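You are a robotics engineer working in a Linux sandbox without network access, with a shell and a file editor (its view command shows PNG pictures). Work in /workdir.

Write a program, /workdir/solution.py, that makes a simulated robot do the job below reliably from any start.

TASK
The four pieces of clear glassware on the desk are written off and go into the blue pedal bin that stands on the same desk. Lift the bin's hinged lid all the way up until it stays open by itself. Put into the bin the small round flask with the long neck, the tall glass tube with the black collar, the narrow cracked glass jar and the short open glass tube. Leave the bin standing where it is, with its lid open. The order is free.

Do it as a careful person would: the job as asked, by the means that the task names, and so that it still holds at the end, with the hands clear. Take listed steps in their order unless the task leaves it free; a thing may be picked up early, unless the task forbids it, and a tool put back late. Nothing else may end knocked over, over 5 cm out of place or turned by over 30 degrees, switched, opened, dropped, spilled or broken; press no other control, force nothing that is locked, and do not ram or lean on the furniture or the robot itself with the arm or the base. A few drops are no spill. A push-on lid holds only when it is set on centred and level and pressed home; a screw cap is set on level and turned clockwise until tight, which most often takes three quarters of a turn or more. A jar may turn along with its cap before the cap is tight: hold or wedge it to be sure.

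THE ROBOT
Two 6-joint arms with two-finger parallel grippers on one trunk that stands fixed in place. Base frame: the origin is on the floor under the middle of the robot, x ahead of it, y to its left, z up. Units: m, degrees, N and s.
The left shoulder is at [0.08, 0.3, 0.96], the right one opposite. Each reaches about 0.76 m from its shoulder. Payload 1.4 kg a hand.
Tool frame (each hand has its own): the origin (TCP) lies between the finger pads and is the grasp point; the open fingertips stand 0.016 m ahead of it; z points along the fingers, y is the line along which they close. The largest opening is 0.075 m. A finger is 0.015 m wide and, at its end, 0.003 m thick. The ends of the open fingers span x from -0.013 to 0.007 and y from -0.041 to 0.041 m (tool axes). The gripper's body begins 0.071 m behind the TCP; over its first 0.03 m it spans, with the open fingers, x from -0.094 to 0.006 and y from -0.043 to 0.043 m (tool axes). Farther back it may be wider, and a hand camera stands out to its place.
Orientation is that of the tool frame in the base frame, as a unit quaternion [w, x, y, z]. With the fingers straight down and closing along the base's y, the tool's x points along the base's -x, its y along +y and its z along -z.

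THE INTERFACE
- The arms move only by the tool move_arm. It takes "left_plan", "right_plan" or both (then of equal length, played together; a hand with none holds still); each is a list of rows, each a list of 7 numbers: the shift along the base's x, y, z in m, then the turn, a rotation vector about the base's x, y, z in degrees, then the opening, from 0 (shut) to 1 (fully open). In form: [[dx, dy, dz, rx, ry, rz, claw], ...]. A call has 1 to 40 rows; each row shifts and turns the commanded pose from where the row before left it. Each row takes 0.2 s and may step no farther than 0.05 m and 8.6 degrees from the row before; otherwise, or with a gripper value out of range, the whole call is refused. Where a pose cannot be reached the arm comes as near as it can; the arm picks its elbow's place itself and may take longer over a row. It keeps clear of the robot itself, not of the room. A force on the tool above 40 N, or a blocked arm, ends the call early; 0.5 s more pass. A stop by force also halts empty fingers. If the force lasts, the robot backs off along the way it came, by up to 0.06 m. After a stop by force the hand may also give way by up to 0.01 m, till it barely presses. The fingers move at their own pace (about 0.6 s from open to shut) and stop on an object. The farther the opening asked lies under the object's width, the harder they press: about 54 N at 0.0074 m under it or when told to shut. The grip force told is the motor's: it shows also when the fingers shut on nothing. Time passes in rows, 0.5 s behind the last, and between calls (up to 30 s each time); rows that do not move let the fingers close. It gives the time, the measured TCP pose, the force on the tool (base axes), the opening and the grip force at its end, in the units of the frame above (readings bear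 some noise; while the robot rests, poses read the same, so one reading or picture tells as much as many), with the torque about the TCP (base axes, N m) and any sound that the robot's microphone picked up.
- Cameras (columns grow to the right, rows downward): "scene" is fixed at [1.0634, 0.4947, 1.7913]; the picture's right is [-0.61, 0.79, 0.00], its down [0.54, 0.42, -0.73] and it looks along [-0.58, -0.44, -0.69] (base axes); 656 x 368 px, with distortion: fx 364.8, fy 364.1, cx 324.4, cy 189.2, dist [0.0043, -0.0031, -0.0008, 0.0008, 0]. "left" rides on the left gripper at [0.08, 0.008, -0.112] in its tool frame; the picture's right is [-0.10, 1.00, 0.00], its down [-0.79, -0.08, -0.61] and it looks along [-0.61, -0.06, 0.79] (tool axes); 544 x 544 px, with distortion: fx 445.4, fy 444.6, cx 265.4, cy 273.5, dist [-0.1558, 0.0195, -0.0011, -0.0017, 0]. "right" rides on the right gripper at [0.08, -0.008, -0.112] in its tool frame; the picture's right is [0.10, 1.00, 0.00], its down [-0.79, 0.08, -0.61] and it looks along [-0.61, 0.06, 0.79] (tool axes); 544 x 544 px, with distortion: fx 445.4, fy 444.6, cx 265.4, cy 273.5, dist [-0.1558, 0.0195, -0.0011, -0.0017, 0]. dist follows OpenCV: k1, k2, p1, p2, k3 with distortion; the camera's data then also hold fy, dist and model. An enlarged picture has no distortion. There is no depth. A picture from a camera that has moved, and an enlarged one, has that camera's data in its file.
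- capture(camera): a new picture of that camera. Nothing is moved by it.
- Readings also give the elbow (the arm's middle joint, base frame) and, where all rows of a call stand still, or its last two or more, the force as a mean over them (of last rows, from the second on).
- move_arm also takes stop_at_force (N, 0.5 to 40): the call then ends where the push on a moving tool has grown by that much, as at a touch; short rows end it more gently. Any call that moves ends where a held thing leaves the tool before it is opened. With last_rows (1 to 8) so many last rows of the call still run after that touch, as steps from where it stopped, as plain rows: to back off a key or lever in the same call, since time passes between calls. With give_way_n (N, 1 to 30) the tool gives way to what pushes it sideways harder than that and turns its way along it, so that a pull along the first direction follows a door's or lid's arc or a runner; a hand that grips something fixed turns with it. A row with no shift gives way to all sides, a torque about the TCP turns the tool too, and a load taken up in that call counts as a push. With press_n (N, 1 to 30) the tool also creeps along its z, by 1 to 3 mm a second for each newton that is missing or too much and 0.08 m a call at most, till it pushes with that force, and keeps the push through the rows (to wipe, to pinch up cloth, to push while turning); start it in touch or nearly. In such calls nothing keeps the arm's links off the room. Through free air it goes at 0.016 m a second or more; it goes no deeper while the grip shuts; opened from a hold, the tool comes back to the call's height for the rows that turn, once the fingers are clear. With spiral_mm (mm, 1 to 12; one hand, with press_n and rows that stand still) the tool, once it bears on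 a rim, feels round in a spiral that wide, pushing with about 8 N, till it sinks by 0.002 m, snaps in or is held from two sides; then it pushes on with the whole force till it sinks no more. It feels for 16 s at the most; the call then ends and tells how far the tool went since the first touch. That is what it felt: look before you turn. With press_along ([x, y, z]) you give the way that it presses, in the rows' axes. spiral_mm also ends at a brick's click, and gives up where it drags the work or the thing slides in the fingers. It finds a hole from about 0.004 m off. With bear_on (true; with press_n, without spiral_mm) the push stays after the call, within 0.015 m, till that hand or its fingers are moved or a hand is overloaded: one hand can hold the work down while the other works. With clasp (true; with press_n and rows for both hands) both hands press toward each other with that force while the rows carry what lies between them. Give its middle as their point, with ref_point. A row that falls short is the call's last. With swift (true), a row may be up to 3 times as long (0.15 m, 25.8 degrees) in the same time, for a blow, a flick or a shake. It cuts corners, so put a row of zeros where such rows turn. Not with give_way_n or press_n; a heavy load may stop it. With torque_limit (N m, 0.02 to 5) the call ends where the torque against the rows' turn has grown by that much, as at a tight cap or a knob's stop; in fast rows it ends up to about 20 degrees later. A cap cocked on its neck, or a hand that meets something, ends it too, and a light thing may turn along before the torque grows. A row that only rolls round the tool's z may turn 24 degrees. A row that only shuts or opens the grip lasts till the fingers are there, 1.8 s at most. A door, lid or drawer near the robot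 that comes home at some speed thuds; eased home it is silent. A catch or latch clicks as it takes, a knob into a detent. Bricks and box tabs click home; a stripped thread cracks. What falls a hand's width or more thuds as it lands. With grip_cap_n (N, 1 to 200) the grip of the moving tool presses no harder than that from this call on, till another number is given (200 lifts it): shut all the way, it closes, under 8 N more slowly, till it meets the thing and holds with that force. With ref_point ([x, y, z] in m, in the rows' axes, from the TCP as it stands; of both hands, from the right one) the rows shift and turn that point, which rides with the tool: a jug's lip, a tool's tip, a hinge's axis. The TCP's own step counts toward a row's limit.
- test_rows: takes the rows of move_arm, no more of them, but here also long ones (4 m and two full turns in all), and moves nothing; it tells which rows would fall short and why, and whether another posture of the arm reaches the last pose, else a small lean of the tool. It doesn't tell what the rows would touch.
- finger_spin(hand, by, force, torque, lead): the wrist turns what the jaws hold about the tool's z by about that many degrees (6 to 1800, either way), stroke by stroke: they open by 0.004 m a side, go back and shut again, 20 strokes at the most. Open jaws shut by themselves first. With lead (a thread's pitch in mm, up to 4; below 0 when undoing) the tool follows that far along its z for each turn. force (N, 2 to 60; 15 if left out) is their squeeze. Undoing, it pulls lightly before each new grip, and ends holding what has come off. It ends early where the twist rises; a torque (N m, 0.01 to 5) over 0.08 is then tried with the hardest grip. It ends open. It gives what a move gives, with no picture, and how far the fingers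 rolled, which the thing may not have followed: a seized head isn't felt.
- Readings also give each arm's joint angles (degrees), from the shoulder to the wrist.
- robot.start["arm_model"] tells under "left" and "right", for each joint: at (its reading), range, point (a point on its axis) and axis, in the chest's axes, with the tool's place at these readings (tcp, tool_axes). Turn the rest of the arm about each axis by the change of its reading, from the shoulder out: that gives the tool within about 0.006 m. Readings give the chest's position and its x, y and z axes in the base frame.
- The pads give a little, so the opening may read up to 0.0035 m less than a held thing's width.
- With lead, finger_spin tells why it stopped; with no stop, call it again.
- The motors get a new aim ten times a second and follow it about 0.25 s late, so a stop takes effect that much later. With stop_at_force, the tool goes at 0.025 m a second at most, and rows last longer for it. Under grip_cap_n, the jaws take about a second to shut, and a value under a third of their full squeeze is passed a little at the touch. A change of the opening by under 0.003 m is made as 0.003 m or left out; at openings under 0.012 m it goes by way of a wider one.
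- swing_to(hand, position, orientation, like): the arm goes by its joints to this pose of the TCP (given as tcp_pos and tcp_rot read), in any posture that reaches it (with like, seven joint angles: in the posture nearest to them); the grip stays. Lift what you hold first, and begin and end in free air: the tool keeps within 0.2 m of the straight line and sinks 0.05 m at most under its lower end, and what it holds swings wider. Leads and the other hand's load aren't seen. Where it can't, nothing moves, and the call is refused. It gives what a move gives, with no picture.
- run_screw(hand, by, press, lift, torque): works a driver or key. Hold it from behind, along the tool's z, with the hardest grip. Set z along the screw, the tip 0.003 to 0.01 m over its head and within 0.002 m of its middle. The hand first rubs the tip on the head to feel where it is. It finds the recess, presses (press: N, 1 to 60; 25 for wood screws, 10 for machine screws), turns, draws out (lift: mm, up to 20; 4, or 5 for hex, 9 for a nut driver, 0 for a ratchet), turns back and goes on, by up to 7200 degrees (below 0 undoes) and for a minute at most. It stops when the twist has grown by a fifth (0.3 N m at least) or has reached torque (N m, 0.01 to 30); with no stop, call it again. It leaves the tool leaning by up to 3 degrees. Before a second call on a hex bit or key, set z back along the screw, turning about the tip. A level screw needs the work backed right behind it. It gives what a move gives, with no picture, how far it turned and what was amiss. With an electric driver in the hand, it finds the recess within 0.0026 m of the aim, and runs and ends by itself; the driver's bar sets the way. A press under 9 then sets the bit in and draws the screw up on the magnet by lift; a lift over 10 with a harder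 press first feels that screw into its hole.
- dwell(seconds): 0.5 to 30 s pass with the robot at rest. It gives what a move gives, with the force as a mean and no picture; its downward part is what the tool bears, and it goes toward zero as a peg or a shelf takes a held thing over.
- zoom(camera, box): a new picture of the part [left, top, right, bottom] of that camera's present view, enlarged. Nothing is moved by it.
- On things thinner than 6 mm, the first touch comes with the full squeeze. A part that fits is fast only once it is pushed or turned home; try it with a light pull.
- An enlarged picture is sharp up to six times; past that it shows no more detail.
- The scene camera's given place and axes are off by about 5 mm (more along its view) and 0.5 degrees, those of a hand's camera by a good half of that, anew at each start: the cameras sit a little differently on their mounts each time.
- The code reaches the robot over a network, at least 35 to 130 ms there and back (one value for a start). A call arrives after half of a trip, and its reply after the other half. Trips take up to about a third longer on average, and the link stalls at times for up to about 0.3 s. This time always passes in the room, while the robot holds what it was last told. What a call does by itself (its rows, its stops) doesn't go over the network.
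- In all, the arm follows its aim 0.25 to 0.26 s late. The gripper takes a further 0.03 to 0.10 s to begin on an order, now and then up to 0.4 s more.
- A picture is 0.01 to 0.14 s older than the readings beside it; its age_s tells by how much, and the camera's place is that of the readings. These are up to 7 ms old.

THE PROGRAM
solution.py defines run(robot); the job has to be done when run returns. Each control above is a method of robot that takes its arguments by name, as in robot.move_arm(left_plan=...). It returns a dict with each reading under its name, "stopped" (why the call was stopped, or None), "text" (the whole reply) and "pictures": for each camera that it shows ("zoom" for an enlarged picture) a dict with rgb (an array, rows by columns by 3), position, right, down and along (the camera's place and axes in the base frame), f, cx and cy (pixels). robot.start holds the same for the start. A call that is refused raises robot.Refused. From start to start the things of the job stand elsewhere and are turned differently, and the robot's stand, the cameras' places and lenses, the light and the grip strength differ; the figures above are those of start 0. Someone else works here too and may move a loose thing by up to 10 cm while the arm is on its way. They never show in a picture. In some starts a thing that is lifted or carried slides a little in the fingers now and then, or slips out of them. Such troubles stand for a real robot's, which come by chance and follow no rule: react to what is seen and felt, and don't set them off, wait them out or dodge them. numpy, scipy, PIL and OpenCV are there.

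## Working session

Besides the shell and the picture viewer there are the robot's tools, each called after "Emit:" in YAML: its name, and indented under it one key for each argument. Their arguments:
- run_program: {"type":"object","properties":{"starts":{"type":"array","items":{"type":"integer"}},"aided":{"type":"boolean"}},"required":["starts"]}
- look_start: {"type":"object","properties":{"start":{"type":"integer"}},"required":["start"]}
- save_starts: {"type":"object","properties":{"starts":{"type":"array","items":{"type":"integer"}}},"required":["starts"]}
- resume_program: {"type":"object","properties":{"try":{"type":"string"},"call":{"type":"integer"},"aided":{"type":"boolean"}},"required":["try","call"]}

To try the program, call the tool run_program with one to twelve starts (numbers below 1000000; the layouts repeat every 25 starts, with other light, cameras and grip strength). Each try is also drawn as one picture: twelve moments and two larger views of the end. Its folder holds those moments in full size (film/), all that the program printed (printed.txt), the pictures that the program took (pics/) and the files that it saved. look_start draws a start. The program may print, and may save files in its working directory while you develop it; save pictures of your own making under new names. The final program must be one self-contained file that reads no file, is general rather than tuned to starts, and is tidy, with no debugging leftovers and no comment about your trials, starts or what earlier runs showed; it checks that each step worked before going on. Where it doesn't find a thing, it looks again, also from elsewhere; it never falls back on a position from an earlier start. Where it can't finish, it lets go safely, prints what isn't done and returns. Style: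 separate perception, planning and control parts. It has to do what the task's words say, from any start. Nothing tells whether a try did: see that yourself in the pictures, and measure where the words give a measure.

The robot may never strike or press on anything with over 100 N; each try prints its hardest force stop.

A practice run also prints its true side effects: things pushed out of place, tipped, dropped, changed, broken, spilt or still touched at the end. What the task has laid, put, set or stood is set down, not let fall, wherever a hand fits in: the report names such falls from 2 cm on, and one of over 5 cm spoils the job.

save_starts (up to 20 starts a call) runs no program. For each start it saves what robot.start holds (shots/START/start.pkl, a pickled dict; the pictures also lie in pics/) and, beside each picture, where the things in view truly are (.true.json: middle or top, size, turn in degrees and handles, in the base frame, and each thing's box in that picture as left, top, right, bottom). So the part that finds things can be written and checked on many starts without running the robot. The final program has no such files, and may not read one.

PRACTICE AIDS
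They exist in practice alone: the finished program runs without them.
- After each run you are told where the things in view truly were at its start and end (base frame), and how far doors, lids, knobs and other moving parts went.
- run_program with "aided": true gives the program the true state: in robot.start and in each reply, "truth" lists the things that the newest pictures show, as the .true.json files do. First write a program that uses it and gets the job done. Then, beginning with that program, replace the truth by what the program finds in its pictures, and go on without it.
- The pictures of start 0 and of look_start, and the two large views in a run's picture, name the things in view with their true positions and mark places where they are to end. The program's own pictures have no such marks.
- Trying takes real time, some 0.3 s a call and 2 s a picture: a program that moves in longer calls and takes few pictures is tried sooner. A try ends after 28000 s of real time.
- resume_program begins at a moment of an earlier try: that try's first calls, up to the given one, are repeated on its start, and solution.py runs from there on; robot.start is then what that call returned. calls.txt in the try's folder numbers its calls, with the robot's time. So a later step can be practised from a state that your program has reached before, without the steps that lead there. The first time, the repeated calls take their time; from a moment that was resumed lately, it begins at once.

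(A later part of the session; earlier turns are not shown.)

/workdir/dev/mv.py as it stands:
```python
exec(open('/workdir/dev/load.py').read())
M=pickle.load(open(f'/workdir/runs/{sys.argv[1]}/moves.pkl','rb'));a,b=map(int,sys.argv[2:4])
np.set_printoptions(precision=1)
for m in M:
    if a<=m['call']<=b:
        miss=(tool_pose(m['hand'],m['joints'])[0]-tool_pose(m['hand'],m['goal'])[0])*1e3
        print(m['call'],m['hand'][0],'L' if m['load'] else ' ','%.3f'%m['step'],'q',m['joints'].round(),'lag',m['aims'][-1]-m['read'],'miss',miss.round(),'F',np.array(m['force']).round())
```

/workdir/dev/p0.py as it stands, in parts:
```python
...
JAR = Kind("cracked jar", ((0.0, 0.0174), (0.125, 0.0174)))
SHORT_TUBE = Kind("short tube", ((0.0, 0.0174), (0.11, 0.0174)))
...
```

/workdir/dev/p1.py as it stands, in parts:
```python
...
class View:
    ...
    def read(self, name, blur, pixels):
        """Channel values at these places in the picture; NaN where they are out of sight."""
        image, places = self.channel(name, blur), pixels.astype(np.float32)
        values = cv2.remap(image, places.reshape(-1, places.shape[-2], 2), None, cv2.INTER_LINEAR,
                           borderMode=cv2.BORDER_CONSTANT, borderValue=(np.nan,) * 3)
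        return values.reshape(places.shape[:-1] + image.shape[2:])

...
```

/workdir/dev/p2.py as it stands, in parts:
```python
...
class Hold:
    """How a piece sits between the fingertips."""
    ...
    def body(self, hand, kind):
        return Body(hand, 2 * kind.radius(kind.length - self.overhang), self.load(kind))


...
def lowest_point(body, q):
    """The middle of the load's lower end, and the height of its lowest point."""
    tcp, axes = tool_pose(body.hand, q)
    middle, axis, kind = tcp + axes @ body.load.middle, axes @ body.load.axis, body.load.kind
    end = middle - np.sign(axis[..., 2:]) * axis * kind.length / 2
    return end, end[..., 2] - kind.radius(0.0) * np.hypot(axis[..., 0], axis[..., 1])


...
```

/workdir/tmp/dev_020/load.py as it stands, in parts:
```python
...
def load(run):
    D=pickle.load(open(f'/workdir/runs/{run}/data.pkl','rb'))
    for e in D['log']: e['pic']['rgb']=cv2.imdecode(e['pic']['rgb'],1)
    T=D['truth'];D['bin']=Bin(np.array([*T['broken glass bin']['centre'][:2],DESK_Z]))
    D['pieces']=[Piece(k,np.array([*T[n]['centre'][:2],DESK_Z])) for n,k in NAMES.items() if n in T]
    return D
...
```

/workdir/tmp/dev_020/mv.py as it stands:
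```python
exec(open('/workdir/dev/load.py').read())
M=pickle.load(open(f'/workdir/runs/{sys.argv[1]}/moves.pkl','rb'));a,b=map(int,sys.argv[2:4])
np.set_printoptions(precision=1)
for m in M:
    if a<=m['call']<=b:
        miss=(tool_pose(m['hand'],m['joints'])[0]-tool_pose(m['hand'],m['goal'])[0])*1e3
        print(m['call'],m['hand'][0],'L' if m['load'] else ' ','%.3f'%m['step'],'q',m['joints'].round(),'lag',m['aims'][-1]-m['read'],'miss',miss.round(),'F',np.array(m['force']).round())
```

Emit:
run_program:
  starts: [213,217,200,206,212,214]

```text
start 213: the program ran to its end; ended at 626 s after 257 calls; force stops 0; side effects: volumetric flask was let fall 2 cm into its place; picture: runs/043_start213/film.png
truly, at the start (base frame, m): broken glass bin lid middle [0.64, 0.049, 1.093], turned to -0.0 degrees (shut 0.0, open 94.0); cracked jar middle [0.638, 0.375, 0.792], turned 145.0 degrees; broken glass bin middle [0.64, 0.05, 0.902], turned 0.0 degrees; volumetric flask middle [0.53, -0.237, 0.81], turned -18.0 degrees; corrosion tube middle [0.696, 0.358, 0.785], turned 84.0 degrees; viscometer tube middle [0.713, -0.336, 0.815], turned -93.0 degrees; broken glass bin pedal middle [0.64, -0.1, 0.769], turned to -0.0 degrees (shut 0.0, open 6.0)
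truly, at the end (base frame, m): broken glass bin lid middle [0.64, 0.199, 1.204], turned to 94.0 degrees (shut 0.0, open 94.0); cracked jar middle [0.7, 0.097, 0.986], turned 177.0 degrees; broken glass bin middle [0.639, 0.051, 0.902], turned 0.0 degrees; volumetric flask middle [0.662, -0.011, 0.834], turned 13.0 degrees; corrosion tube middle [0.659, -0.009, 0.969], turned 23.0 degrees; viscometer tube middle [0.691, 0.099, 0.839], turned -14.0 degrees
truly, parts that move: broken glass bin lid turns from 0 (shut) to 94 (open) degrees: -0 at the start, -0 to 94 on the way, 94 at the end; broken glass bin pedal turns from 0 (shut) to 6 (open) degrees: -0 at the start, -0 to -0 on the way, -0 at the end
n 27 miss [-1, 0, 10] gap [63 49 47] [7, 8, 9] site [56, 46] q [-25.  69.  19.  40. -32. -23.] F [-0.4, -0.4, -0.3] err  tilt 3 call 165
   bin l rim 26/34 [-0.   0.3  0.3  0.9  1.7 -3.6] [634, 43, 730]
   peek#43 [('fl', [20, -61, 3], 0, ''), ('ta', [49, 48, 2], 0, '')]
   watch lid 92 head -1
ROUTE cracked jar left 74.0 0.032 None call 176 T 434
   fit#45 crack sc 1.09 moved [-24, 3, -1] tilt 0.9 err 
   fit#46 short sc 0.82 moved [-24, 3, 1] tilt 1.1 err 
   fit#47 crack sc 1.03 moved [-2, 1, -2] tilt 0.5 err 
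      slide err [0, -1, 2]
   fit#48 crack sc 1.18 moved [1, -3, 0] tilt 0.2 err 
      slide err [0, -1, 1]
   fit#49 crack sc 1.16 moved [0, 0, 0] tilt 0.0 err 
   shut 0.0345 26.3
      slide err [0, -1, -1]
   fit#50 crack sc 1.12 moved [2, 0, 2] tilt 1.3 err 
   load open 34.5 over 33 slant 75
   fit#51 crack sc 1.15 moved [-1, -1, -1] tilt 0.6 err 
   load open 34.5 over 32 slant 75
   LOW crack h 169 plan 172 miss [2, -1, 6] gap [52 53 38] [-19, -6, 3] site [57, 45] q [-30.  62.  31.  24. -55. -24.] F [10.3, -7.2, 2.8] err  tilt 1 call 207
   bin l rim 24/32 [-0.1  0.3  0.3  0.9  1.7 -3.6] [634, 43, 730]
   peek#53 [('fl', [20, -61, 4], 0, ''), ('ta', [49, 48, 3], 0, ''), ('cr', [57, 45, 172], 0, '')]
   watch lid 92 head -1
ROUTE short tube left 61.0 0.032 None call 217 T 534
   fit#55 short sc 1.23 moved [-23, 2, -2] tilt 0.7 err 
   fit#56 short sc 0.79 moved [-1, -3, -1] tilt 0.5 err 
      slide err [0, 0, -1]
   fit#57 short sc 0.95 moved [1, 0, 0] tilt 0.5 err 
      slide err [0, 1, 0]
   fit#58 short sc 1.01 moved [0, 2, 0] tilt 0.7 err 
   shut 0.0345 28.0
      slide err [0, -1, -5]
   fit#59 short sc 1.05 moved [-1, -2, 1] tilt 0.8 err 
   load open 34.5 over 33 slant 62
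   fit#60 short sc 1.00 moved [0, 2, 1] tilt 2.3 err 
   load open 34.5 over 33 slant 60
   LOW short h 170 plan 163 miss [-1, 0, 12] gap [52 53 45] [-11, 1, 5] site [22, -63] q [-23.  63.  23.  36.  23.  14.] F [-5.8, 2.8, -1.4] err  tilt 1 call 247
   bin l rim 24/33 [-0.1  0.3  0.3  0.9  1.7 -3.6] [634, 43, 730]
   peek#62 [('fl', [20, -61, 4], 0, ''), ('ta', [49, 47, 6], 0, ''), ('cr', [57, 45, 172], 0, ''), ('sh', [16, -58, 164], 0, '')]
   watch lid 92 head -1
The flask is in the bin, let go from 39 mm.
The tall tube with the collar is in the bin, let go from 37 mm.
The cracked jar is in the bin, let go from 0 mm.
The short tube is in the bin, let go from 7 mm.
The lid stands open.
calls 257 {'move_arm': 878, 'capture': 70, 'zoom': 5} T 626 cpu 187 t 1201

start 217: the program ran to its end; ended at 589 s after 259 calls; force stops 0; side effects: corrosion tube was dropped, not set down; volumetric flask was let fall 2 cm into its place; corrosion tube was let fall 15 cm into its place; viscometer tube was let fall 3 cm into its place; picture: runs/043_start217/film.png
truly, at the start (base frame, m): broken glass bin lid middle [0.64, 0.049, 1.093], turned to -0.0 degrees (shut 0.0, open 94.0); cracked jar middle [0.526, 0.36, 0.792], turned 72.0 degrees; broken glass bin middle [0.64, 0.05, 0.902], turned 0.0 degrees; volumetric flask middle [0.531, -0.27, 0.81], turned -137.0 degrees; corrosion tube middle [0.551, 0.253, 0.785], turned 86.0 degrees; viscometer tube middle [0.716, -0.211, 0.815], turned 165.0 degrees; broken glass bin pedal middle [0.64, -0.1, 0.769], turned to -0.0 degrees (shut 0.0, open 6.0)
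truly, at the end (base frame, m): broken glass bin lid middle [0.641, 0.199, 1.204], turned to 94.0 degrees (shut 0.0, open 94.0); cracked jar middle [0.687, 0.094, 0.986], turned 121.0 degrees; broken glass bin middle [0.64, 0.051, 0.902], turned -1.0 degrees; volumetric flask middle [0.668, -0.006, 0.834], turned -142.0 degrees; corrosion tube middle [0.722, 0.069, 0.771], turned 11.0 degrees; viscometer tube middle [0.684, 0.096, 0.839], turned -141.0 degrees
truly, parts that move: broken glass bin lid turns from 0 (shut) to 94 (open) degrees: -0 at the start, -0 to 94 on the way, 94 at the end; broken glass bin pedal turns from 0 (shut) to 6 (open) degrees: -0 at the start, -0 to -0 on the way, -0 at the end
] gap [63 49 62] [6, 9, 10] site [54, 50] q [-23.  68.  21.  39. -33. -24.] F [6.7, -3.4, -1.4] err  tilt 2 call 166
   bin l rim 30/33 [ 0.1  0.5  0.1  1.2 -0.2  3.6] [639, 56, 730]
   peek#44 [('fl', [30, -56, 1], 1, ''), ('ta', [46, 44, 2], 0, '')]
   watch lid 94 head -2
ROUTE cracked jar left 74.0 0.032 None call 177 T 400
   fit#46 crack sc 1.24 moved [-11, 9, -4] tilt 0.4 err 
   fit#47 short sc 0.93 moved [-12, 9, -1] tilt 1.0 err 
   fit#48 crack sc 1.26 moved [1, 1, -2] tilt 0.5 err 
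      slide err [3, 0, -1]
   fit#49 crack sc 1.23 moved [1, -2, 0] tilt 0.2 err 
      slide err [2, -1, 0]
   fit#50 crack sc 1.20 moved [0, 1, 0] tilt 0.1 err 
   shut 0.0352 29.4
      slide err [1, 1, -1]
   fit#51 crack sc 1.19 moved [0, -1, 0] tilt 0.6 err 
   load open 35.2 over 33 slant 73
   fit#52 crack sc 1.17 moved [0, 0, -1] tilt 0.2 err 
   load open 35.2 over 32 slant 73
   LOW crack h 173 plan 172 miss [0, -1, 7] gap [52 53 38] [-16, -3, 9] site [49, 42] q [-29.  62.  28.  29. -54. -24.] F [1.8, -1.3, 0.0] err  tilt 1 call 208
   bin l rim 31/33 [ 0.1  0.5  0.1  1.2 -0.2  3.6] [639, 56, 730]
   peek#54 [('fl', [29, -54, 1], 1, ''), ('ta', [45, 44, 4], 0, ''), ('cr', [49, 42, 172], 0, '')]
   watch lid 94 head -2
ROUTE short tube left 61.0 0.022 None call 218 T 497
   fit#56 short sc 1.11 moved [-7, 7, -5] tilt 0.2 err 
   fit#57 short sc 1.21 moved [0, 3, 0] tilt 0.6 err 
      slide err [-2, 1, -1]
   fit#58 short sc 1.25 moved [2, -1, 1] tilt 0.3 err 
      slide err [-1, -1, 2]
   fit#59 short sc 1.22 moved [-1, -1, 0] tilt 0.1 err 
   shut 0.0352 30.2
      slide err [2, -2, 1]
   fit#60 short sc 1.21 moved [-3, 0, 0] tilt 0.5 err 
   load open 35.2 over 21 slant 62
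   fit#61 short sc 1.21 moved [0, -2, 0] tilt 0.7 err 
   load open 34.8 over 21 slant 62
   LOW short h 159 plan 160 miss [3, -1, 7] gap [52 53 54] [-18, -7, 5] site [35, -59] q [-23.  59.  30.  30.  16.  11.] F [3.3, -2.6, 0.0] err  tilt 1 call 248
   heard thud call 252
   bin l rim 29/32 [ 0.1  0.5  0.1  1.2 -0.2  3.6] [639, 56, 730]
   peek#63 [('fl', [28, -55, 1], 1, ''), ('ta', [42, 45, 5], 0, ''), ('cr', [49, 42, 172], 0, ''), ('sh', [92, -36, 20], 90, '')]
   watch lid 94 head -2
The flask is in the bin, let go from 29 mm.
The tall tube with the collar is in the bin, let go from 37 mm.
The cracked jar is in the bin, let go from 2 mm.
The short tube is in the bin, let go from 0 mm.
The lid stands open.
calls 259 {'move_arm': 829, 'capture': 59, 'zoom': 7} T 589 cpu 183 t 1139

start 200: the program ran to its end; ended at 595 s after 255 calls; force stops 0; side effects: corrosion tube was let fall 3 cm into its place; picture: runs/043_start200/film.png
truly, at the start (base frame, m): broken glass bin lid middle [0.59, 0.149, 1.093], turned to -0.0 degrees (shut 0.0, open 94.0); cracked jar middle [0.486, 0.339, 0.792], turned 171.0 degrees; broken glass bin middle [0.59, 0.15, 0.902], turned 0.0 degrees; volumetric flask middle [0.656, -0.065, 0.81], turned 107.0 degrees; corrosion tube middle [0.539, 0.448, 0.785], turned -71.0 degrees; viscometer tube middle [0.724, -0.162, 0.815], turned -167.0 degrees; broken glass bin pedal middle [0.59, 0.0, 0.769], turned to -0.0 degrees (shut 0.0, open 6.0)
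truly, at the end (base frame, m): broken glass bin lid middle [0.59, 0.298, 1.204], turned to 94.0 degrees (shut 0.0, open 94.0); cracked jar middle [0.631, 0.193, 0.816], turned -106.0 degrees; broken glass bin middle [0.59, 0.15, 0.902], turned 0.0 degrees; volumetric flask middle [0.658, 0.133, 0.834], turned 110.0 degrees; corrosion tube middle [0.598, 0.102, 0.809], turned -159.0 degrees; viscometer tube middle [0.626, 0.078, 0.839], turned 176.0 degrees
truly, parts that move: broken glass bin lid turns from 0 (shut) to 94 (open) degrees: -0 at the start, -0 to 94 on the way, 94 at the end; broken glass bin pedal turns from 0 (shut) to 6 (open) degrees: -0 at the start, -0 to -0 on the way, -0 at the end
1, 2, -5]
   fit#42 flask sc 1.36 moved [-1, 1, 1] tilt 1.4 err 
   load open 15.2 over 22 slant 37
   fit#43 flask sc 1.32 moved [2, 0, -3] tilt 4.1 err 
   load open 15.2 over 19 slant 41
   LOW flask h 4 plan 10 miss [0, -2, 5] gap [70 71 69] [2, 4, 7] site [70, -21] q [-13.  60.  39.  41.  12.  15.] F [7.7, -1.1, 1.6] err  tilt 1 call 179
   bin l rim 36/43 [ 0.6  0.2 -0.3 -0.5  0.1  0.2] [596, 156, 731]
   peek#45 [('sh', [6, -47, 2], 0, ''), ('cr', [37, 42, 4], 0, ''), ('fl', [65, -16, 2], 0, '')]
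   watch lid 94 head -0
ROUTE tall tube with the collar right 61.0 0.032 [ 0.566 -0.119  0.731] call 190 T 456
   fit#47 tall  sc 1.35 moved [11, 13, -3] tilt 0.1 err 
   fit#48 tall  sc 1.50 moved [1, -1, 0] tilt 0.2 err 
      slide err [-1, -2, 1]
   fit#49 tall  sc 1.41 moved [-1, -1, 0] tilt 0.5 err 
      slide err [-1, 2, 0]
   fit#50 tall  sc 1.29 moved [2, 1, 0] tilt 0.4 err 
   shut 0.0316 25.9
      slide err [-1, -1, -9]
   fit#51 tall  sc 1.33 moved [0, 1, 1] tilt 1.0 err 
   load open 31.6 over 32 slant 60
   fit#52 tall  sc 1.35 moved [1, -1, 1] tilt 0.2 err 
   load open 31.6 over 33 slant 60
   LOW tall  h -2 plan 3 miss [0, 0, 1] F [0.4, -0.7, 3.0] err  tilt 0 call 210
      slide err [2, 0, 2]
   watch lid 94 head -0
ROUTE tall tube with the collar left 51.0 0.032 None call 215 T 503
   fit#54 tall  sc 1.31 moved [-2, -7, 2] tilt 0.6 err 
   fit#55 tall  sc 1.18 moved [0, 4, 1] tilt 0.5 err 
      slide err [0, 1, -1]
   fit#56 tall  sc 1.36 moved [0, 2, 0] tilt 1.0 err 
      slide err [-2, 0, -1]
   fit#57 tall  sc 1.34 moved [0, 0, 0] tilt 0.5 err 
   shut 0.0304 26.2
      slide err [-1, 0, -7]
   fit#58 tall  sc 1.34 moved [0, 0, -1] tilt 0.7 err 
   load open 30.4 over 31 slant 50
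   fit#59 tall  sc 1.46 moved [-1, -1, 0] tilt 0.4 err 
   load open 29.6 over 32 slant 50
   LOW tall  h 17 plan 18 miss [0, -1, 1] gap [70 69 52] [2, 4, 5] site [41, -83] q [-13.  62.  34.  48.  38.  42.] F [-9.0, 2.4, 0.5] err  tilt 1 call 244
   bin l rim 30/39 [ 0.6  0.2 -0.3 -0.5  0.1  0.2] [596, 156, 731]
   peek#61 [('sh', [6, -48, 2], 1, ''), ('cr', [36, 42, 6], 0, ''), ('fl', [64, -16, 3], 0, ''), ('ta', [41, -83, 0], 0, '')]
   watch lid 94 head -1
The flask is in the bin, let go from 4 mm.
The tall tube with the collar is in the bin, let go from 17 mm.
The cracked jar is in the bin, let go from 30 mm.
The short tube is in the bin, let go from 29 mm.
The lid stands open.
calls 255 {'move_arm': 812, 'capture': 71, 'zoom': 6} T 595 cpu 160 t 1105

start 206: the program ran to its end; ended at 645 s after 250 calls; force stops 0; side effects: cracked jar was let fall 3 cm into its place; picture: runs/043_start206/film.png
truly, at the start (base frame, m): broken glass bin lid middle [0.59, 0.049, 1.093], turned to -0.0 degrees (shut 0.0, open 94.0); cracked jar middle [0.492, 0.397, 0.792], turned 3.0 degrees; broken glass bin middle [0.59, 0.05, 0.902], turned 0.0 degrees; volumetric flask middle [0.487, -0.238, 0.81], turned -104.0 degrees; corrosion tube middle [0.672, 0.342, 0.785], turned -2.0 degrees; viscometer tube middle [0.647, -0.192, 0.815], turned -168.0 degrees; broken glass bin pedal middle [0.59, -0.1, 0.769], turned to -0.0 degrees (shut 0.0, open 6.0)
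truly, at the end (base frame, m): broken glass bin lid middle [0.591, 0.199, 1.204], turned to 94.0 degrees (shut 0.0, open 94.0); cracked jar middle [0.611, 0.001, 0.816], turned -83.0 degrees; broken glass bin middle [0.59, 0.051, 0.902], turned 0.0 degrees; volumetric flask middle [0.635, 0.112, 0.834], turned -22.0 degrees; corrosion tube middle [0.662, 0.041, 0.979], turned -19.0 degrees; viscometer tube middle [0.657, 0.045, 0.839], turned -108.0 degrees
truly, parts that move: broken glass bin lid turns from 0 (shut) to 94 (open) degrees: -0 at the start, -0 to 94 on the way, 94 at the end; broken glass bin pedal turns from 0 (shut) to 6 (open) degrees: -0 at the start, -0 to -0 on the way, -0 at the end
ut 0.0317 26.2
      slide err [-1, 2, -4]
   fit#42 tall  sc 1.28 moved [0, 0, 1] tilt 1.2 err 
   load open 31.7 over 34 slant 61
   fit#43 tall  sc 1.38 moved [-1, 0, 0] tilt 0.3 err 
   load open 31.7 over 33 slant 61
   LOW tall  h -1 plan 4 miss [0, 0, 0] F [0.2, 0.3, 1.8] err  tilt 0 call 167
      slide err [0, -1, 3]
   watch lid 94 head 0
ROUTE tall tube with the collar left 51.0 0.013 None call 172 T 435
   fit#45 tall  sc 1.32 moved [-9, -10, 1] tilt 1.1 err 
   fit#46 tall  sc 1.18 moved [0, 6, 2] tilt 0.7 err 
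      slide err [-1, 1, 2]
   fit#47 tall  sc 1.29 moved [-1, 1, 0] tilt 1.0 err 
      slide err [0, 1, 1]
   fit#48 tall  sc 1.58 moved [0, -1, 0] tilt 0.2 err 
   shut 0.0299 30.7
      slide err [-1, 1, -7]
   fit#49 tall  sc 1.52 moved [-2, 2, -1] tilt 0.2 err 
   load open 29.2 over 12 slant 51
   fit#50 tall  sc 1.33 moved [1, -2, -4] tilt 1.7 err 
   load open 29.2 over 8 slant 53
   LOW tall  h 15 plan 14 miss [-1, 1, 4] gap [71 51 72] [6, 10, 10] site [64, -6] q [-27.  56.  44.  32. -25. -22.] F [1.3, -0.6, 1.4] err  tilt 1 call 201
   bin l rim 35/36 [ 2.1  0.6 -0.   3.1  0.1 -0.7] [590, 67, 731]
   peek#52 [('cr', [20, -49, 2], 0, ''), ('fl', [40, 60, 1], 0, ''), ('ta', [64, -5, 1], 0, '')]
   watch lid 94 head 0
ROUTE short tube left 61.0 0.032 None call 211 T 535
   fit#54 short sc 1.24 moved [-18, 26, -2] tilt 0.6 err 
   fit#55 short sc 0.83 moved [-1, -2, 0] tilt 0.5 err 
      slide err [-1, 1, 0]
   fit#56 short sc 1.03 moved [1, 0, 0] tilt 0.6 err 
      slide err [0, -1, 0]
   fit#57 short sc 1.06 moved [0, 0, 0] tilt 0.5 err 
   shut 0.0349 31.1
      slide err [1, 0, -1]
   fit#58 short sc 1.05 moved [-2, -1, 0] tilt 0.4 err 
   load open 34.9 over 32 slant 62
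   fit#59 short sc 0.99 moved [7, 1, -1] tilt 2.8 err 
   load open 33.1 over 33 slant 65
   LOW short h 173 plan 170 miss [0, 1, 7] gap [52 53 54] [-15, -3, 8] site [69, -6] q [-28.  41.  65.  11. -25. -13.] F [-5.4, 3.0, -0.1] err  tilt 1 call 240
   bin l rim 34/35 [ 2.1  0.6 -0.   3.1  0.1 -0.7] [590, 67, 731]
   peek#61 [('cr', [21, -49, 3], 1, ''), ('fl', [41, 61, 1], 0, ''), ('ta', [66, -5, 2], 0, ''), ('sh', [69, -6, 171], 0, '')]
   watch lid 94 head 0
The flask is in the bin, let go from 14 mm.
The tall tube with the collar is in the bin, let go from 15 mm.
The cracked jar is in the bin, let go from 39 mm.
The short tube is in the bin, let go from 2 mm.
The lid stands open.
calls 250 {'move_arm': 871, 'capture': 62, 'zoom': 6} T 645 cpu 243 t 1240

start 212: the program ran to its end; ended at 788 s after 293 calls; force stops 0; side effects: cracked jar was let fall 3 cm into its place; volumetric flask was let fall 3 cm into its place; picture: runs/043_start212/film.png
truly, at the start (base frame, m): broken glass bin lid middle [0.59, 0.049, 1.093], turned to -0.0 degrees (shut 0.0, open 94.0); cracked jar middle [0.567, 0.406, 0.792], turned -133.0 degrees; broken glass bin middle [0.59, 0.05, 0.902], turned 0.0 degrees; volumetric flask middle [0.482, -0.317, 0.81], turned -46.0 degrees; corrosion tube middle [0.692, 0.383, 0.785], turned -98.0 degrees; viscometer tube middle [0.707, -0.242, 0.815], turned -65.0 degrees; broken glass bin pedal middle [0.59, -0.1, 0.769], turned to -0.0 degrees (shut 0.0, open 6.0)
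truly, at the end (base frame, m): broken glass bin lid middle [0.59, 0.198, 1.204], turned to 94.0 degrees (shut 0.0, open 94.0); cracked jar middle [0.605, -0.005, 0.816], turned 143.0 degrees; broken glass bin middle [0.59, 0.05, 0.902], turned 0.0 degrees; volumetric flask middle [0.631, 0.111, 0.834], turned 52.0 degrees; corrosion tube middle [0.656, 0.052, 0.979], turned -105.0 degrees; viscometer tube middle [0.653, 0.051, 0.839], turned -19.0 degrees; broken glass bin pedal middle [0.591, -0.1, 0.769], turned to -0.0 degrees (shut 0.0, open 6.0)
truly, parts that move: broken glass bin lid turns from 0 (shut) to 94 (open) degrees: -0 at the start, -0 to 94 on the way, 94 at the end; broken glass bin pedal turns from 0 (shut) to 6 (open) degrees: -0 at the start, -0 to -0 on the way, -0 at the end
-1, 1] tilt 0.2 err 
   shut 0.0295 28.0
      slide err [-1, -1, 3]
   fit#51 tall  sc 1.57 moved [0, 0, 1] tilt 0.5 err 
   load open 29.5 over 12 slant 52
   fit#52 tall  sc 1.42 moved [3, 0, 0] tilt 0.4 err 
   load open 29.5 over 13 slant 52
   LOW tall  h 230 plan 16 miss [-3, 1, 10] gap [52 53 47] [15, 20, 22] site [82, -20] q [-25.  45.  25.  46. -16. -23.] F [-3.9, 1.5, -3.1] err  tilt 18 call 219
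Trouble: the tall tube with the collar has stopped 231 mm from where it was to stand
   fit#53 tall  sc 1.51 moved [0, 1, 0] tilt 0.1 err 
   load open 29.5 over 13 slant 52
   LOW tall  h 231 plan 16 miss [-2, 3, 10] gap [52 71 53] [15, 20, 20] site [64, -54] q [-25.  49.  19.  48.   1.  -9.] F [-2.4, 0.8, 0.2] err  tilt 15 call 226
Trouble: the tall tube with the collar has stopped 232 mm from where it was to stand
   fit#54 tall  sc 1.39 moved [-1, -1, 0] tilt 0.2 err 
   load open 29.5 over 13 slant 52
   LOW tall  h 15 plan 16 miss [-2, 0, -1] gap [71 51 43] [5, 6, 7] site [59, -5] q [-28.  57.  43.  33. -22. -19.] F [7.5, -3.6, 0.9] err  tilt 1 call 243
   bin l rim 37/41 [-0.8 -0.   0.5  0.   0.2  3.5] [588, 46, 730]
   peek#56 [('cr', [10, -55, 7], 0, ''), ('fl', [40, 60, -1], 0, ''), ('ta', [59, -1, 3], 0, '')]
   watch lid 94 head -0
ROUTE short tube left 61.0 0.032 None call 253 T 672
   fit#58 short sc 1.20 moved [7, -10, -2] tilt 0.8 err 
   fit#59 short sc 1.18 moved [-1, -4, 0] tilt 0.7 err 
      slide err [-1, 0, 0]
   fit#60 short sc 1.00 moved [0, 0, 0] tilt 0.1 err 
      slide err [0, 1, 2]
   fit#61 short sc 1.05 moved [0, 0, 0] tilt 0.2 err 
   shut 0.0331 27.4
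      slide err [0, 1, -4]
   fit#62 short sc 1.02 moved [2, -1, 1] tilt 0.8 err 
   load open 33.1 over 31 slant 61
   fit#63 short sc 1.01 moved [2, 1, 0] tilt 2.1 err 
   load open 33.1 over 32 slant 63
   LOW short h 171 plan 172 miss [0, 0, 7] gap [52 53 54] [-19, -7, 5] site [62, -2] q [-30.  46.  55.  21. -30. -17.] F [-0.8, 0.7, -1.5] err  tilt 0 call 283
   bin l rim 35/37 [-0.8 -0.   0.5  0.   0.2  3.5] [588, 46, 730]
   peek#65 [('cr', [10, -55, 8], 0, ''), ('fl', [40, 60, 0], 0, ''), ('ta', [59, -1, 5], 0, ''), ('sh', [62, -2, 173], 0, '')]
   watch lid 94 head -0
The flask is in the bin, let go from 31 mm.
The tall tube with the collar is in the bin, let go from 15 mm.
The cracked jar is in the bin, let go from 36 mm.
The short tube is in the bin, let go from 0 mm.
The lid stands open.
calls 293 {'move_arm': 1040, 'capture': 81, 'zoom': 17} T 788 cpu 301 t 1503

start 214: the program ran to its end; ended at 617 s after 230 calls; force stops 0; side effects: none; picture: runs/043_start214/film.png
truly, at the start (base frame, m): broken glass bin lid middle [0.59, 0.049, 1.093], turned to -0.0 degrees (shut 0.0, open 94.0); cracked jar middle [0.496, 0.303, 0.792], turned 75.0 degrees; broken glass bin middle [0.59, 0.05, 0.902], turned 0.0 degrees; volumetric flask middle [0.503, -0.253, 0.81], turned -167.0 degrees; corrosion tube middle [0.654, 0.284, 0.785], turned -2.0 degrees; viscometer tube middle [0.515, -0.136, 0.815], turned 175.0 degrees; broken glass bin pedal middle [0.59, -0.1, 0.769], turned to -0.0 degrees (shut 0.0, open 6.0)
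truly, at the end (base frame, m): broken glass bin lid middle [0.593, 0.201, 1.204], turned to 94.0 degrees (shut 0.0, open 94.0); cracked jar middle [0.609, -0.002, 0.816], turned -1.0 degrees; broken glass bin middle [0.589, 0.053, 0.902], turned -2.0 degrees; volumetric flask middle [0.644, 0.055, 0.834], turned -131.0 degrees; corrosion tube middle [0.613, -0.007, 0.934], turned -57.0 degrees; viscometer tube middle [0.626, 0.111, 0.839], turned -144.0 degrees; broken glass bin pedal middle [0.585, -0.096, 0.769], turned to -0.0 degrees (shut 0.0, open 6.0)
truly, parts that move: broken glass bin lid turns from 0 (shut) to 94 (open) degrees: -0 at the start, -0 to 94 on the way, 94 at the end; broken glass bin pedal turns from 0 (shut) to 6 (open) degrees: -0 at the start, -0 to -0 on the way, -0 at the end
c 1.00 moved [0, 0, 0] tilt 0.4 err 
   load open 13.6 over 30 slant 30
   LOW flask h -4 plan 4 miss [0, 0, -1] F [-3.2, -1.6, -1.1] err  tilt 0 call 143
      slide err [1, 1, -2]
   watch lid 94 head -1
ROUTE flask left 51.0 0.013 None call 148 T 387
   fit#39 flask sc 1.22 moved [-2, -5, 2] tilt 0.4 err 
   fit#40 flask sc 1.38 moved [1, 2, 1] tilt 0.6 err 
      slide err [-1, 1, 2]
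   fit#41 flask sc 1.39 moved [2, 1, 0] tilt 0.2 err 
      slide err [-1, 2, 3]
   fit#42 flask sc 1.48 moved [0, -1, -1] tilt 0.4 err 
      slide err [0, -1, 5]
   fit#43 flask sc 1.52 moved [-1, -1, 0] tilt 0.1 err 
      slide err [0, 0, 2]
   fit#44 flask sc 1.33 moved [-1, -2, 0] tilt 0.7 err 
   shut 0.0136 30.4
      slide err [-1, 1, -6]
   fit#45 flask sc 1.32 moved [0, -1, 3] tilt 0.4 err 
   load open 13.6 over 13 slant 50
   fit#46 flask sc 1.38 moved [2, 0, -3] tilt 0.9 err 
   load open 13.6 over 10 slant 51
   LOW flask h 18 plan 18 miss [-1, 0, 0] gap [47 71 51] [5, 5, 5] site [59, -1] q [-24.  53.  52.  27.  -9.  -7.] F [9.7, -4.8, 1.7] err  tilt 2 call 180
   bin l rim 36/40 [-0.4  0.1  0.   0.2 -2.1  4.9] [590, 61, 730]
   peek#48 [('cr', [18, -56, -2], 0, ''), ('ta', [34, 58, 4], 0, ''), ('fl', [53, 4, 0], 0, '')]
   watch lid 94 head -1
ROUTE short tube left 51.0 0.032 None call 190 T 505
   fit#50 short sc 1.20 moved [1, 7, -1] tilt 0.4 err 
   fit#51 short sc 1.07 moved [3, -2, -1] tilt 0.5 err 
      slide err [0, 0, 2]
   fit#52 short sc 1.13 moved [-1, 0, 0] tilt 0.3 err 
      slide err [1, 0, 2]
   fit#53 short sc 1.11 moved [1, 3, 0] tilt 0.1 err 
   shut 0.035 30.6
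      slide err [-1, -1, -3]
   fit#54 short sc 1.03 moved [-2, 0, 1] tilt 0.6 err 
   load open 35.0 over 31 slant 51
   fit#55 short sc 0.91 moved [1, -2, -1] tilt 2.4 err 
   load open 35.0 over 30 slant 53
   LOW short h 127 plan 122 miss [3, -3, 10] gap [52 53 54] [-13, -1, 11] site [25, -63] q [-23.  50.  51.  29.  25.  20.] F [3.4, -1.9, 2.6] err  tilt 1 call 220
   bin l rim 20/36 [-0.2  0.1  0.1  0.2 -2.1  4.9] [590, 61, 730]
   peek#57 [('cr', [16, -57, 1], 15, ''), ('ta', [33, 57, 5], 0, ''), ('fl', [51, 0, 1], 0, ''), ('sh', [22, -60, 125], 0, '')]
   watch lid 94 head -1
The flask is in the bin, let go from 19 mm.
The tall tube with the collar is in the bin, let go from 15 mm.
The cracked jar is in the bin, let go from 31 mm.
The short tube is in the bin, let go from 5 mm.
The lid stands open.
calls 230 {'move_arm': 842, 'capture': 59, 'zoom': 7} T 617 cpu 238 t 1210
```

```bash
cd /workdir; cat > dev/t.py <<'E'
exec(open('/workdir/dev/load.py').read())
np.set_printoptions(precision=1)
for run,c,kind,sl,ov in(('043_start217',248,SHORT_TUBE,62,.021),('043_start213',207,JAR,75,.032),('043_start213',247,SHORT_TUBE,60,.033),('043_start214',220,SHORT_TUBE,53,.03),('043_start206',240,SHORT_TUBE,65,.033)):
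    M=[m for m in pickle.load(open(f'runs/{run}/moves.pkl','rb')) if c-7<=m['call']<=c+1 and m['load']];print(run,kind.name)
    for m in M:
        b=Hold(sl,ov).body(m['hand'],kind);e=lowest_point(b,m['joints'])[0];g=lowest_point(b,m['goal'])[0]
        if m is M[0]: o=lowest_point(b,M[-3]['goal'])[0]
        print('  ',m['call'],'goal',((g-o)*1e3).round(),'is',((e-o)*1e3).round(),'q2 %.0f'%m['joints'][2],'dq',m['joints']-m['goal'])
E
python3 dev/t.py; python3 dev/mv.py 043_start212 216 228
```

```text
043_start217 short tube
   241 goal [ 5. -6. 56.] is [ 5. -6. 59.] q2 31 dq [-0.   1.  -2.7  1.8 -0.1 -0.1]
   242 goal [ 5. -4. 41.] is [ 6. -4. 42.] q2 32 dq [-0.   0.5 -1.1  0.4  0.1  0.1]
   243 goal [ 8. -3. 28.] is [10. -4. 31.] q2 31 dq [-0.   0.9 -2.   0.9 -0.   0.1]
   244 goal [ 1. -0. 11.] is [-1. -1.  7.] q2 33 dq [-0.1  0.6 -0.5  0.4  0.2 -0.2]
   245 goal [-2.  1.  5.] is [-2.  1.  7.] q2 32 dq [-0.1  0.5 -1.3  0.8 -0.1  0.2]
   246 goal [-1.  0.  3.] is [-0.  1. 11.] q2 32 dq [ 0.1  0.  -1.5  1.1  0.2  0.1]
   247 goal [0. 0. 0.] is [ 1. -3.  4.] q2 32 dq [-0.2  0.3 -1.   0.2 -0.1 -0.2]
   248 goal [ 1. -0. -3.] is [ 5. -1.  4.] q2 30 dq [ 0.   1.2 -3.2  1.2 -0.1  0.1]
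   249 goal [-0.  0.  1.] is [ 5. -2.  4.] q2 31 dq [ 0.   1.1 -2.   0.   0.  -0.1]
043_start213 cracked jar
   200 goal [ 3.  1. 60.] is [ 2.  4. 62.] q2 33 dq [ 0.1  0.2 -1.   1.1 -0.1  0.3]
   201 goal [ 2.  0. 44.] is [ 2.  2. 46.] q2 33 dq [ 0.1 -0.1 -0.2  0.1 -0.2  0.1]
   202 goal [ 1.  1. 27.] is [-1.  3. 27.] q2 31 dq [ 0.1  0.2 -0.7  1.  -0.1 -0. ]
   203 goal [-1.  1. 11.] is [-1.  1. 15.] q2 30 dq [-0.  -0.1 -0.7  0.6 -0.2 -0.1]
   204 goal [-2.  1.  6.] is [-3.  1.  2.] q2 30 dq [ 0.   0.3 -0.1  0.5 -0.1 -0.3]
   205 goal [-1.  1.  3.] is [-3.  1.  3.] q2 30 dq [ 0.   0.3 -0.8  1.2 -0.1 -0.2]
   206 goal [0. 0. 0.] is [ 2. -1.  3.] q2 30 dq [ 0.   0.3 -0.9  0.   0.   0.2]
   207 goal [ 1. -1. -3.] is [ 5. -2.  3.] q2 31 dq [ 0.  -0.2 -0.  -1.3 -0.2  0.2]
   208 goal [ 0. -0. -0.] is [ 2. -1.  2.] q2 30 dq [ 0.   0.1 -0.4 -0.3 -0.1 -0.1]
043_start213 short tube
   240 goal [ 8. -9. 70.] is [ 9. -8. 69.] q2 34 dq [ 0.   0.4 -0.5  0.3 -0.1 -0. ]
   241 goal [ 8. -7. 56.] is [ 6. -6. 52.] q2 32 dq [ 0.   0.5 -0.7  0.9  0.3  0.1]
   242 goal [ 8. -4. 41.] is [ 7. -5. 41.] q2 31 dq [-0.1  0.3 -0.8  0.7  0.1  0.2]
   243 goal [ 7. -4. 25.] is [ 6. -4. 24.] q2 28 dq [-0.   0.6 -1.4  1.2  0.1 -0.1]
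   244 goal [ 1. -1.  8.] is [-0.  1.  5.] q2 25 dq [ 0.   0.7 -1.2  1.3 -0.   0.2]
   245 goal [-1.  0.  3.] is [1. 2. 2.] q2 26 dq [ 0.1  0.   0.3 -0.4 -0.2  0.1]
   246 goal [0. 0. 0.] is [ 1. -2.  1.] q2 23 dq [-0.1  1.  -1.9  0.7  0.  -0.1]
   247 goal [ 1. -0. -3.] is [ 1. -1. 10.] q2 23 dq [ 0.   0.  -2.3  1.4  0.1 -0.3]
   248 goal [-2.  1.  6.] is [-1.  1. 15.] q2 25 dq [ 0.  -0.5 -0.6  0.3  0.1  0.1]
043_start214 short tube
   213 goal [ 5. -6. 63.] is [ 6. -7. 66.] q2 36 dq [-0.1  0.7 -2.   1.2 -0.2  0.1]
   214 goal [ 4. -3. 46.] is [ 4. -3. 47.] q2 38 dq [ 0.   0.4 -0.9  0.6  0.   0.2]
   215 goal [ 3. -2. 31.] is [ 4. -2. 32.] q2 39 dq [-0.   0.6 -1.5  1.  -0.2 -0.1]
   216 goal [ 3. -4. 18.] is [ 4. -4. 20.] q2 42 dq [ 0.   0.8 -2.   1.4 -0.1 -0.1]
   217 goal [ 0. -1.  7.] is [ 2. -2.  8.] q2 49 dq [-0.1  0.7 -1.4  0.6 -0.   0.1]
   218 goal [-1.  0.  3.] is [ 3. -2.  8.] q2 50 dq [ 0.   0.8 -2.4  0.9  0.2 -0.1]
   219 goal [0. 0. 0.] is [ 3. -2.  7.] q2 51 dq [ 0.   0.4 -2.   0.9  0.2 -0.1]
   220 goal [ 1. -0. -3.] is [ 6. -4.  8.] q2 51 dq [-0.1  0.1 -1.6  0.1  0.2  0. ]
   221 goal [-1.  1.  4.] is [ 4. -2.  8.] q2 51 dq [ 0.   0.7 -1.6  0.1  0.1  0.2]
043_start206 short tube
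   233 goal [ 4. -1. 53.] is [ 5.  0. 52.] q2 48 dq [ 0.1  0.3 -0.4  0.1 -0.1 -0.1]
   234 goal [ 2. -0. 38.] is [ 3.  0. 40.] q2 50 dq [ 0.1  0.3 -1.   0.8  0.1 -0.1]
   235 goal [ 2. -0. 25.] is [ 1.  0. 22.] q2 54 dq [ 0.   0.2 -0.   0.2  0.1  0.1]
   236 goal [ 3.  0. 14.] is [ 1.  0. 10.] q2 57 dq [ 0.   0.6 -0.7  1.   0.2 -0.1]
   237 goal [0. 0. 5.] is [0. 1. 6.] q2 63 dq [ 0.2  0.1 -0.5  0.5  0.2  0. ]
   238 goal [-1.  1.  2.] is [-0.  1.  6.] q2 65 dq [ 0.1 -0.2 -0.1 -0.1  0.   0.1]
   239 goal [0. 0. 0.] is [ 3. -1.  5.] q2 65 dq [ 0.1 -0.5  0.4 -1.1  0.   0.1]
   240 goal [ 1. -0. -2.] is [ 3. -1.  5.] q2 65 dq [ 0.1 -0.8  0.4 -0.7  0.   0.1]
   241 goal [-0.  0.  1.] is [ 3. -1.  6.] q2 65 dq [ 0.1 -0.2  0.  -0.9  0.   0.1]
217 l L 0.034 q [-27.  23.  30.  60. -10. -25.] lag [ 0.  -0.3  0.6 -1.5 -0.2  0.1] miss [ 0.  2. -1.] F [-4.  2. -5.]
218 l L 0.018 q [-26.  45.  26.  47. -16. -23.] lag [ 0.3 -2.3  4.4 -3.4 -0.5  0.1] miss [ 0. -3. -1.] F [-9.  4. -4.]
219 l L 0.009 q [-25.  45.  25.  46. -16. -23.] lag [ 0.3 -2.2  4.4 -3.4 -0.3  0. ] miss [-3.  1. 10.] F [-4.  2. -3.]
220 l L 0.009 q [-28.  24.  29.  61. -10. -25.] lag [ 0.  -2.   2.1 -2.1  0.6 -0.2] miss [-2.  0.  1.] F [ 7. -3.  8.]
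221 l L 0.034 q [-27.  23.  32.  60.  -8. -24.] lag [ 0.5 -0.9 -0.  -1.   0.6 -0. ] miss [-2.  0. -4.] F [-2. -1. -4.]
224 l L 0.034 q [-27.  21.  34.  60.  -1. -15.] lag [ 0.3 -1.1  0.8 -1.4  0.5 -0.1] miss [-4.  0. -1.] F [-5.  4. -9.]
225 l L 0.018 q [-25.  46.  24.  47.   1. -10.] lag [ 0.2 -1.7  3.6 -3.7 -0.2  0. ] miss [-0.  2. -2.] F [-5.  2. -4.]
226 l L 0.009 q [-25.  49.  19.  48.   1.  -9.] lag [ 0.1 -3.7  7.7 -5.1 -0.1  0.2] miss [-2.  3. 10.] F [-2.  1.  0.]
227 l L 0.009 q [-27.  21.  34.  59.  -0. -16.] lag [ 0.1 -0.9 -0.1 -0.8  0.3 -0.2] miss [-2.  2. -0.] F [-2.  0. -4.]
228 l L 0.034 q [-26.  22.  32.  60.  -2. -18.] lag [ 0.2 -0.3  0.7 -1.6 -0.1 -0.2] miss [ 0.  1. -1.] F [-1.  1. -3.]
```

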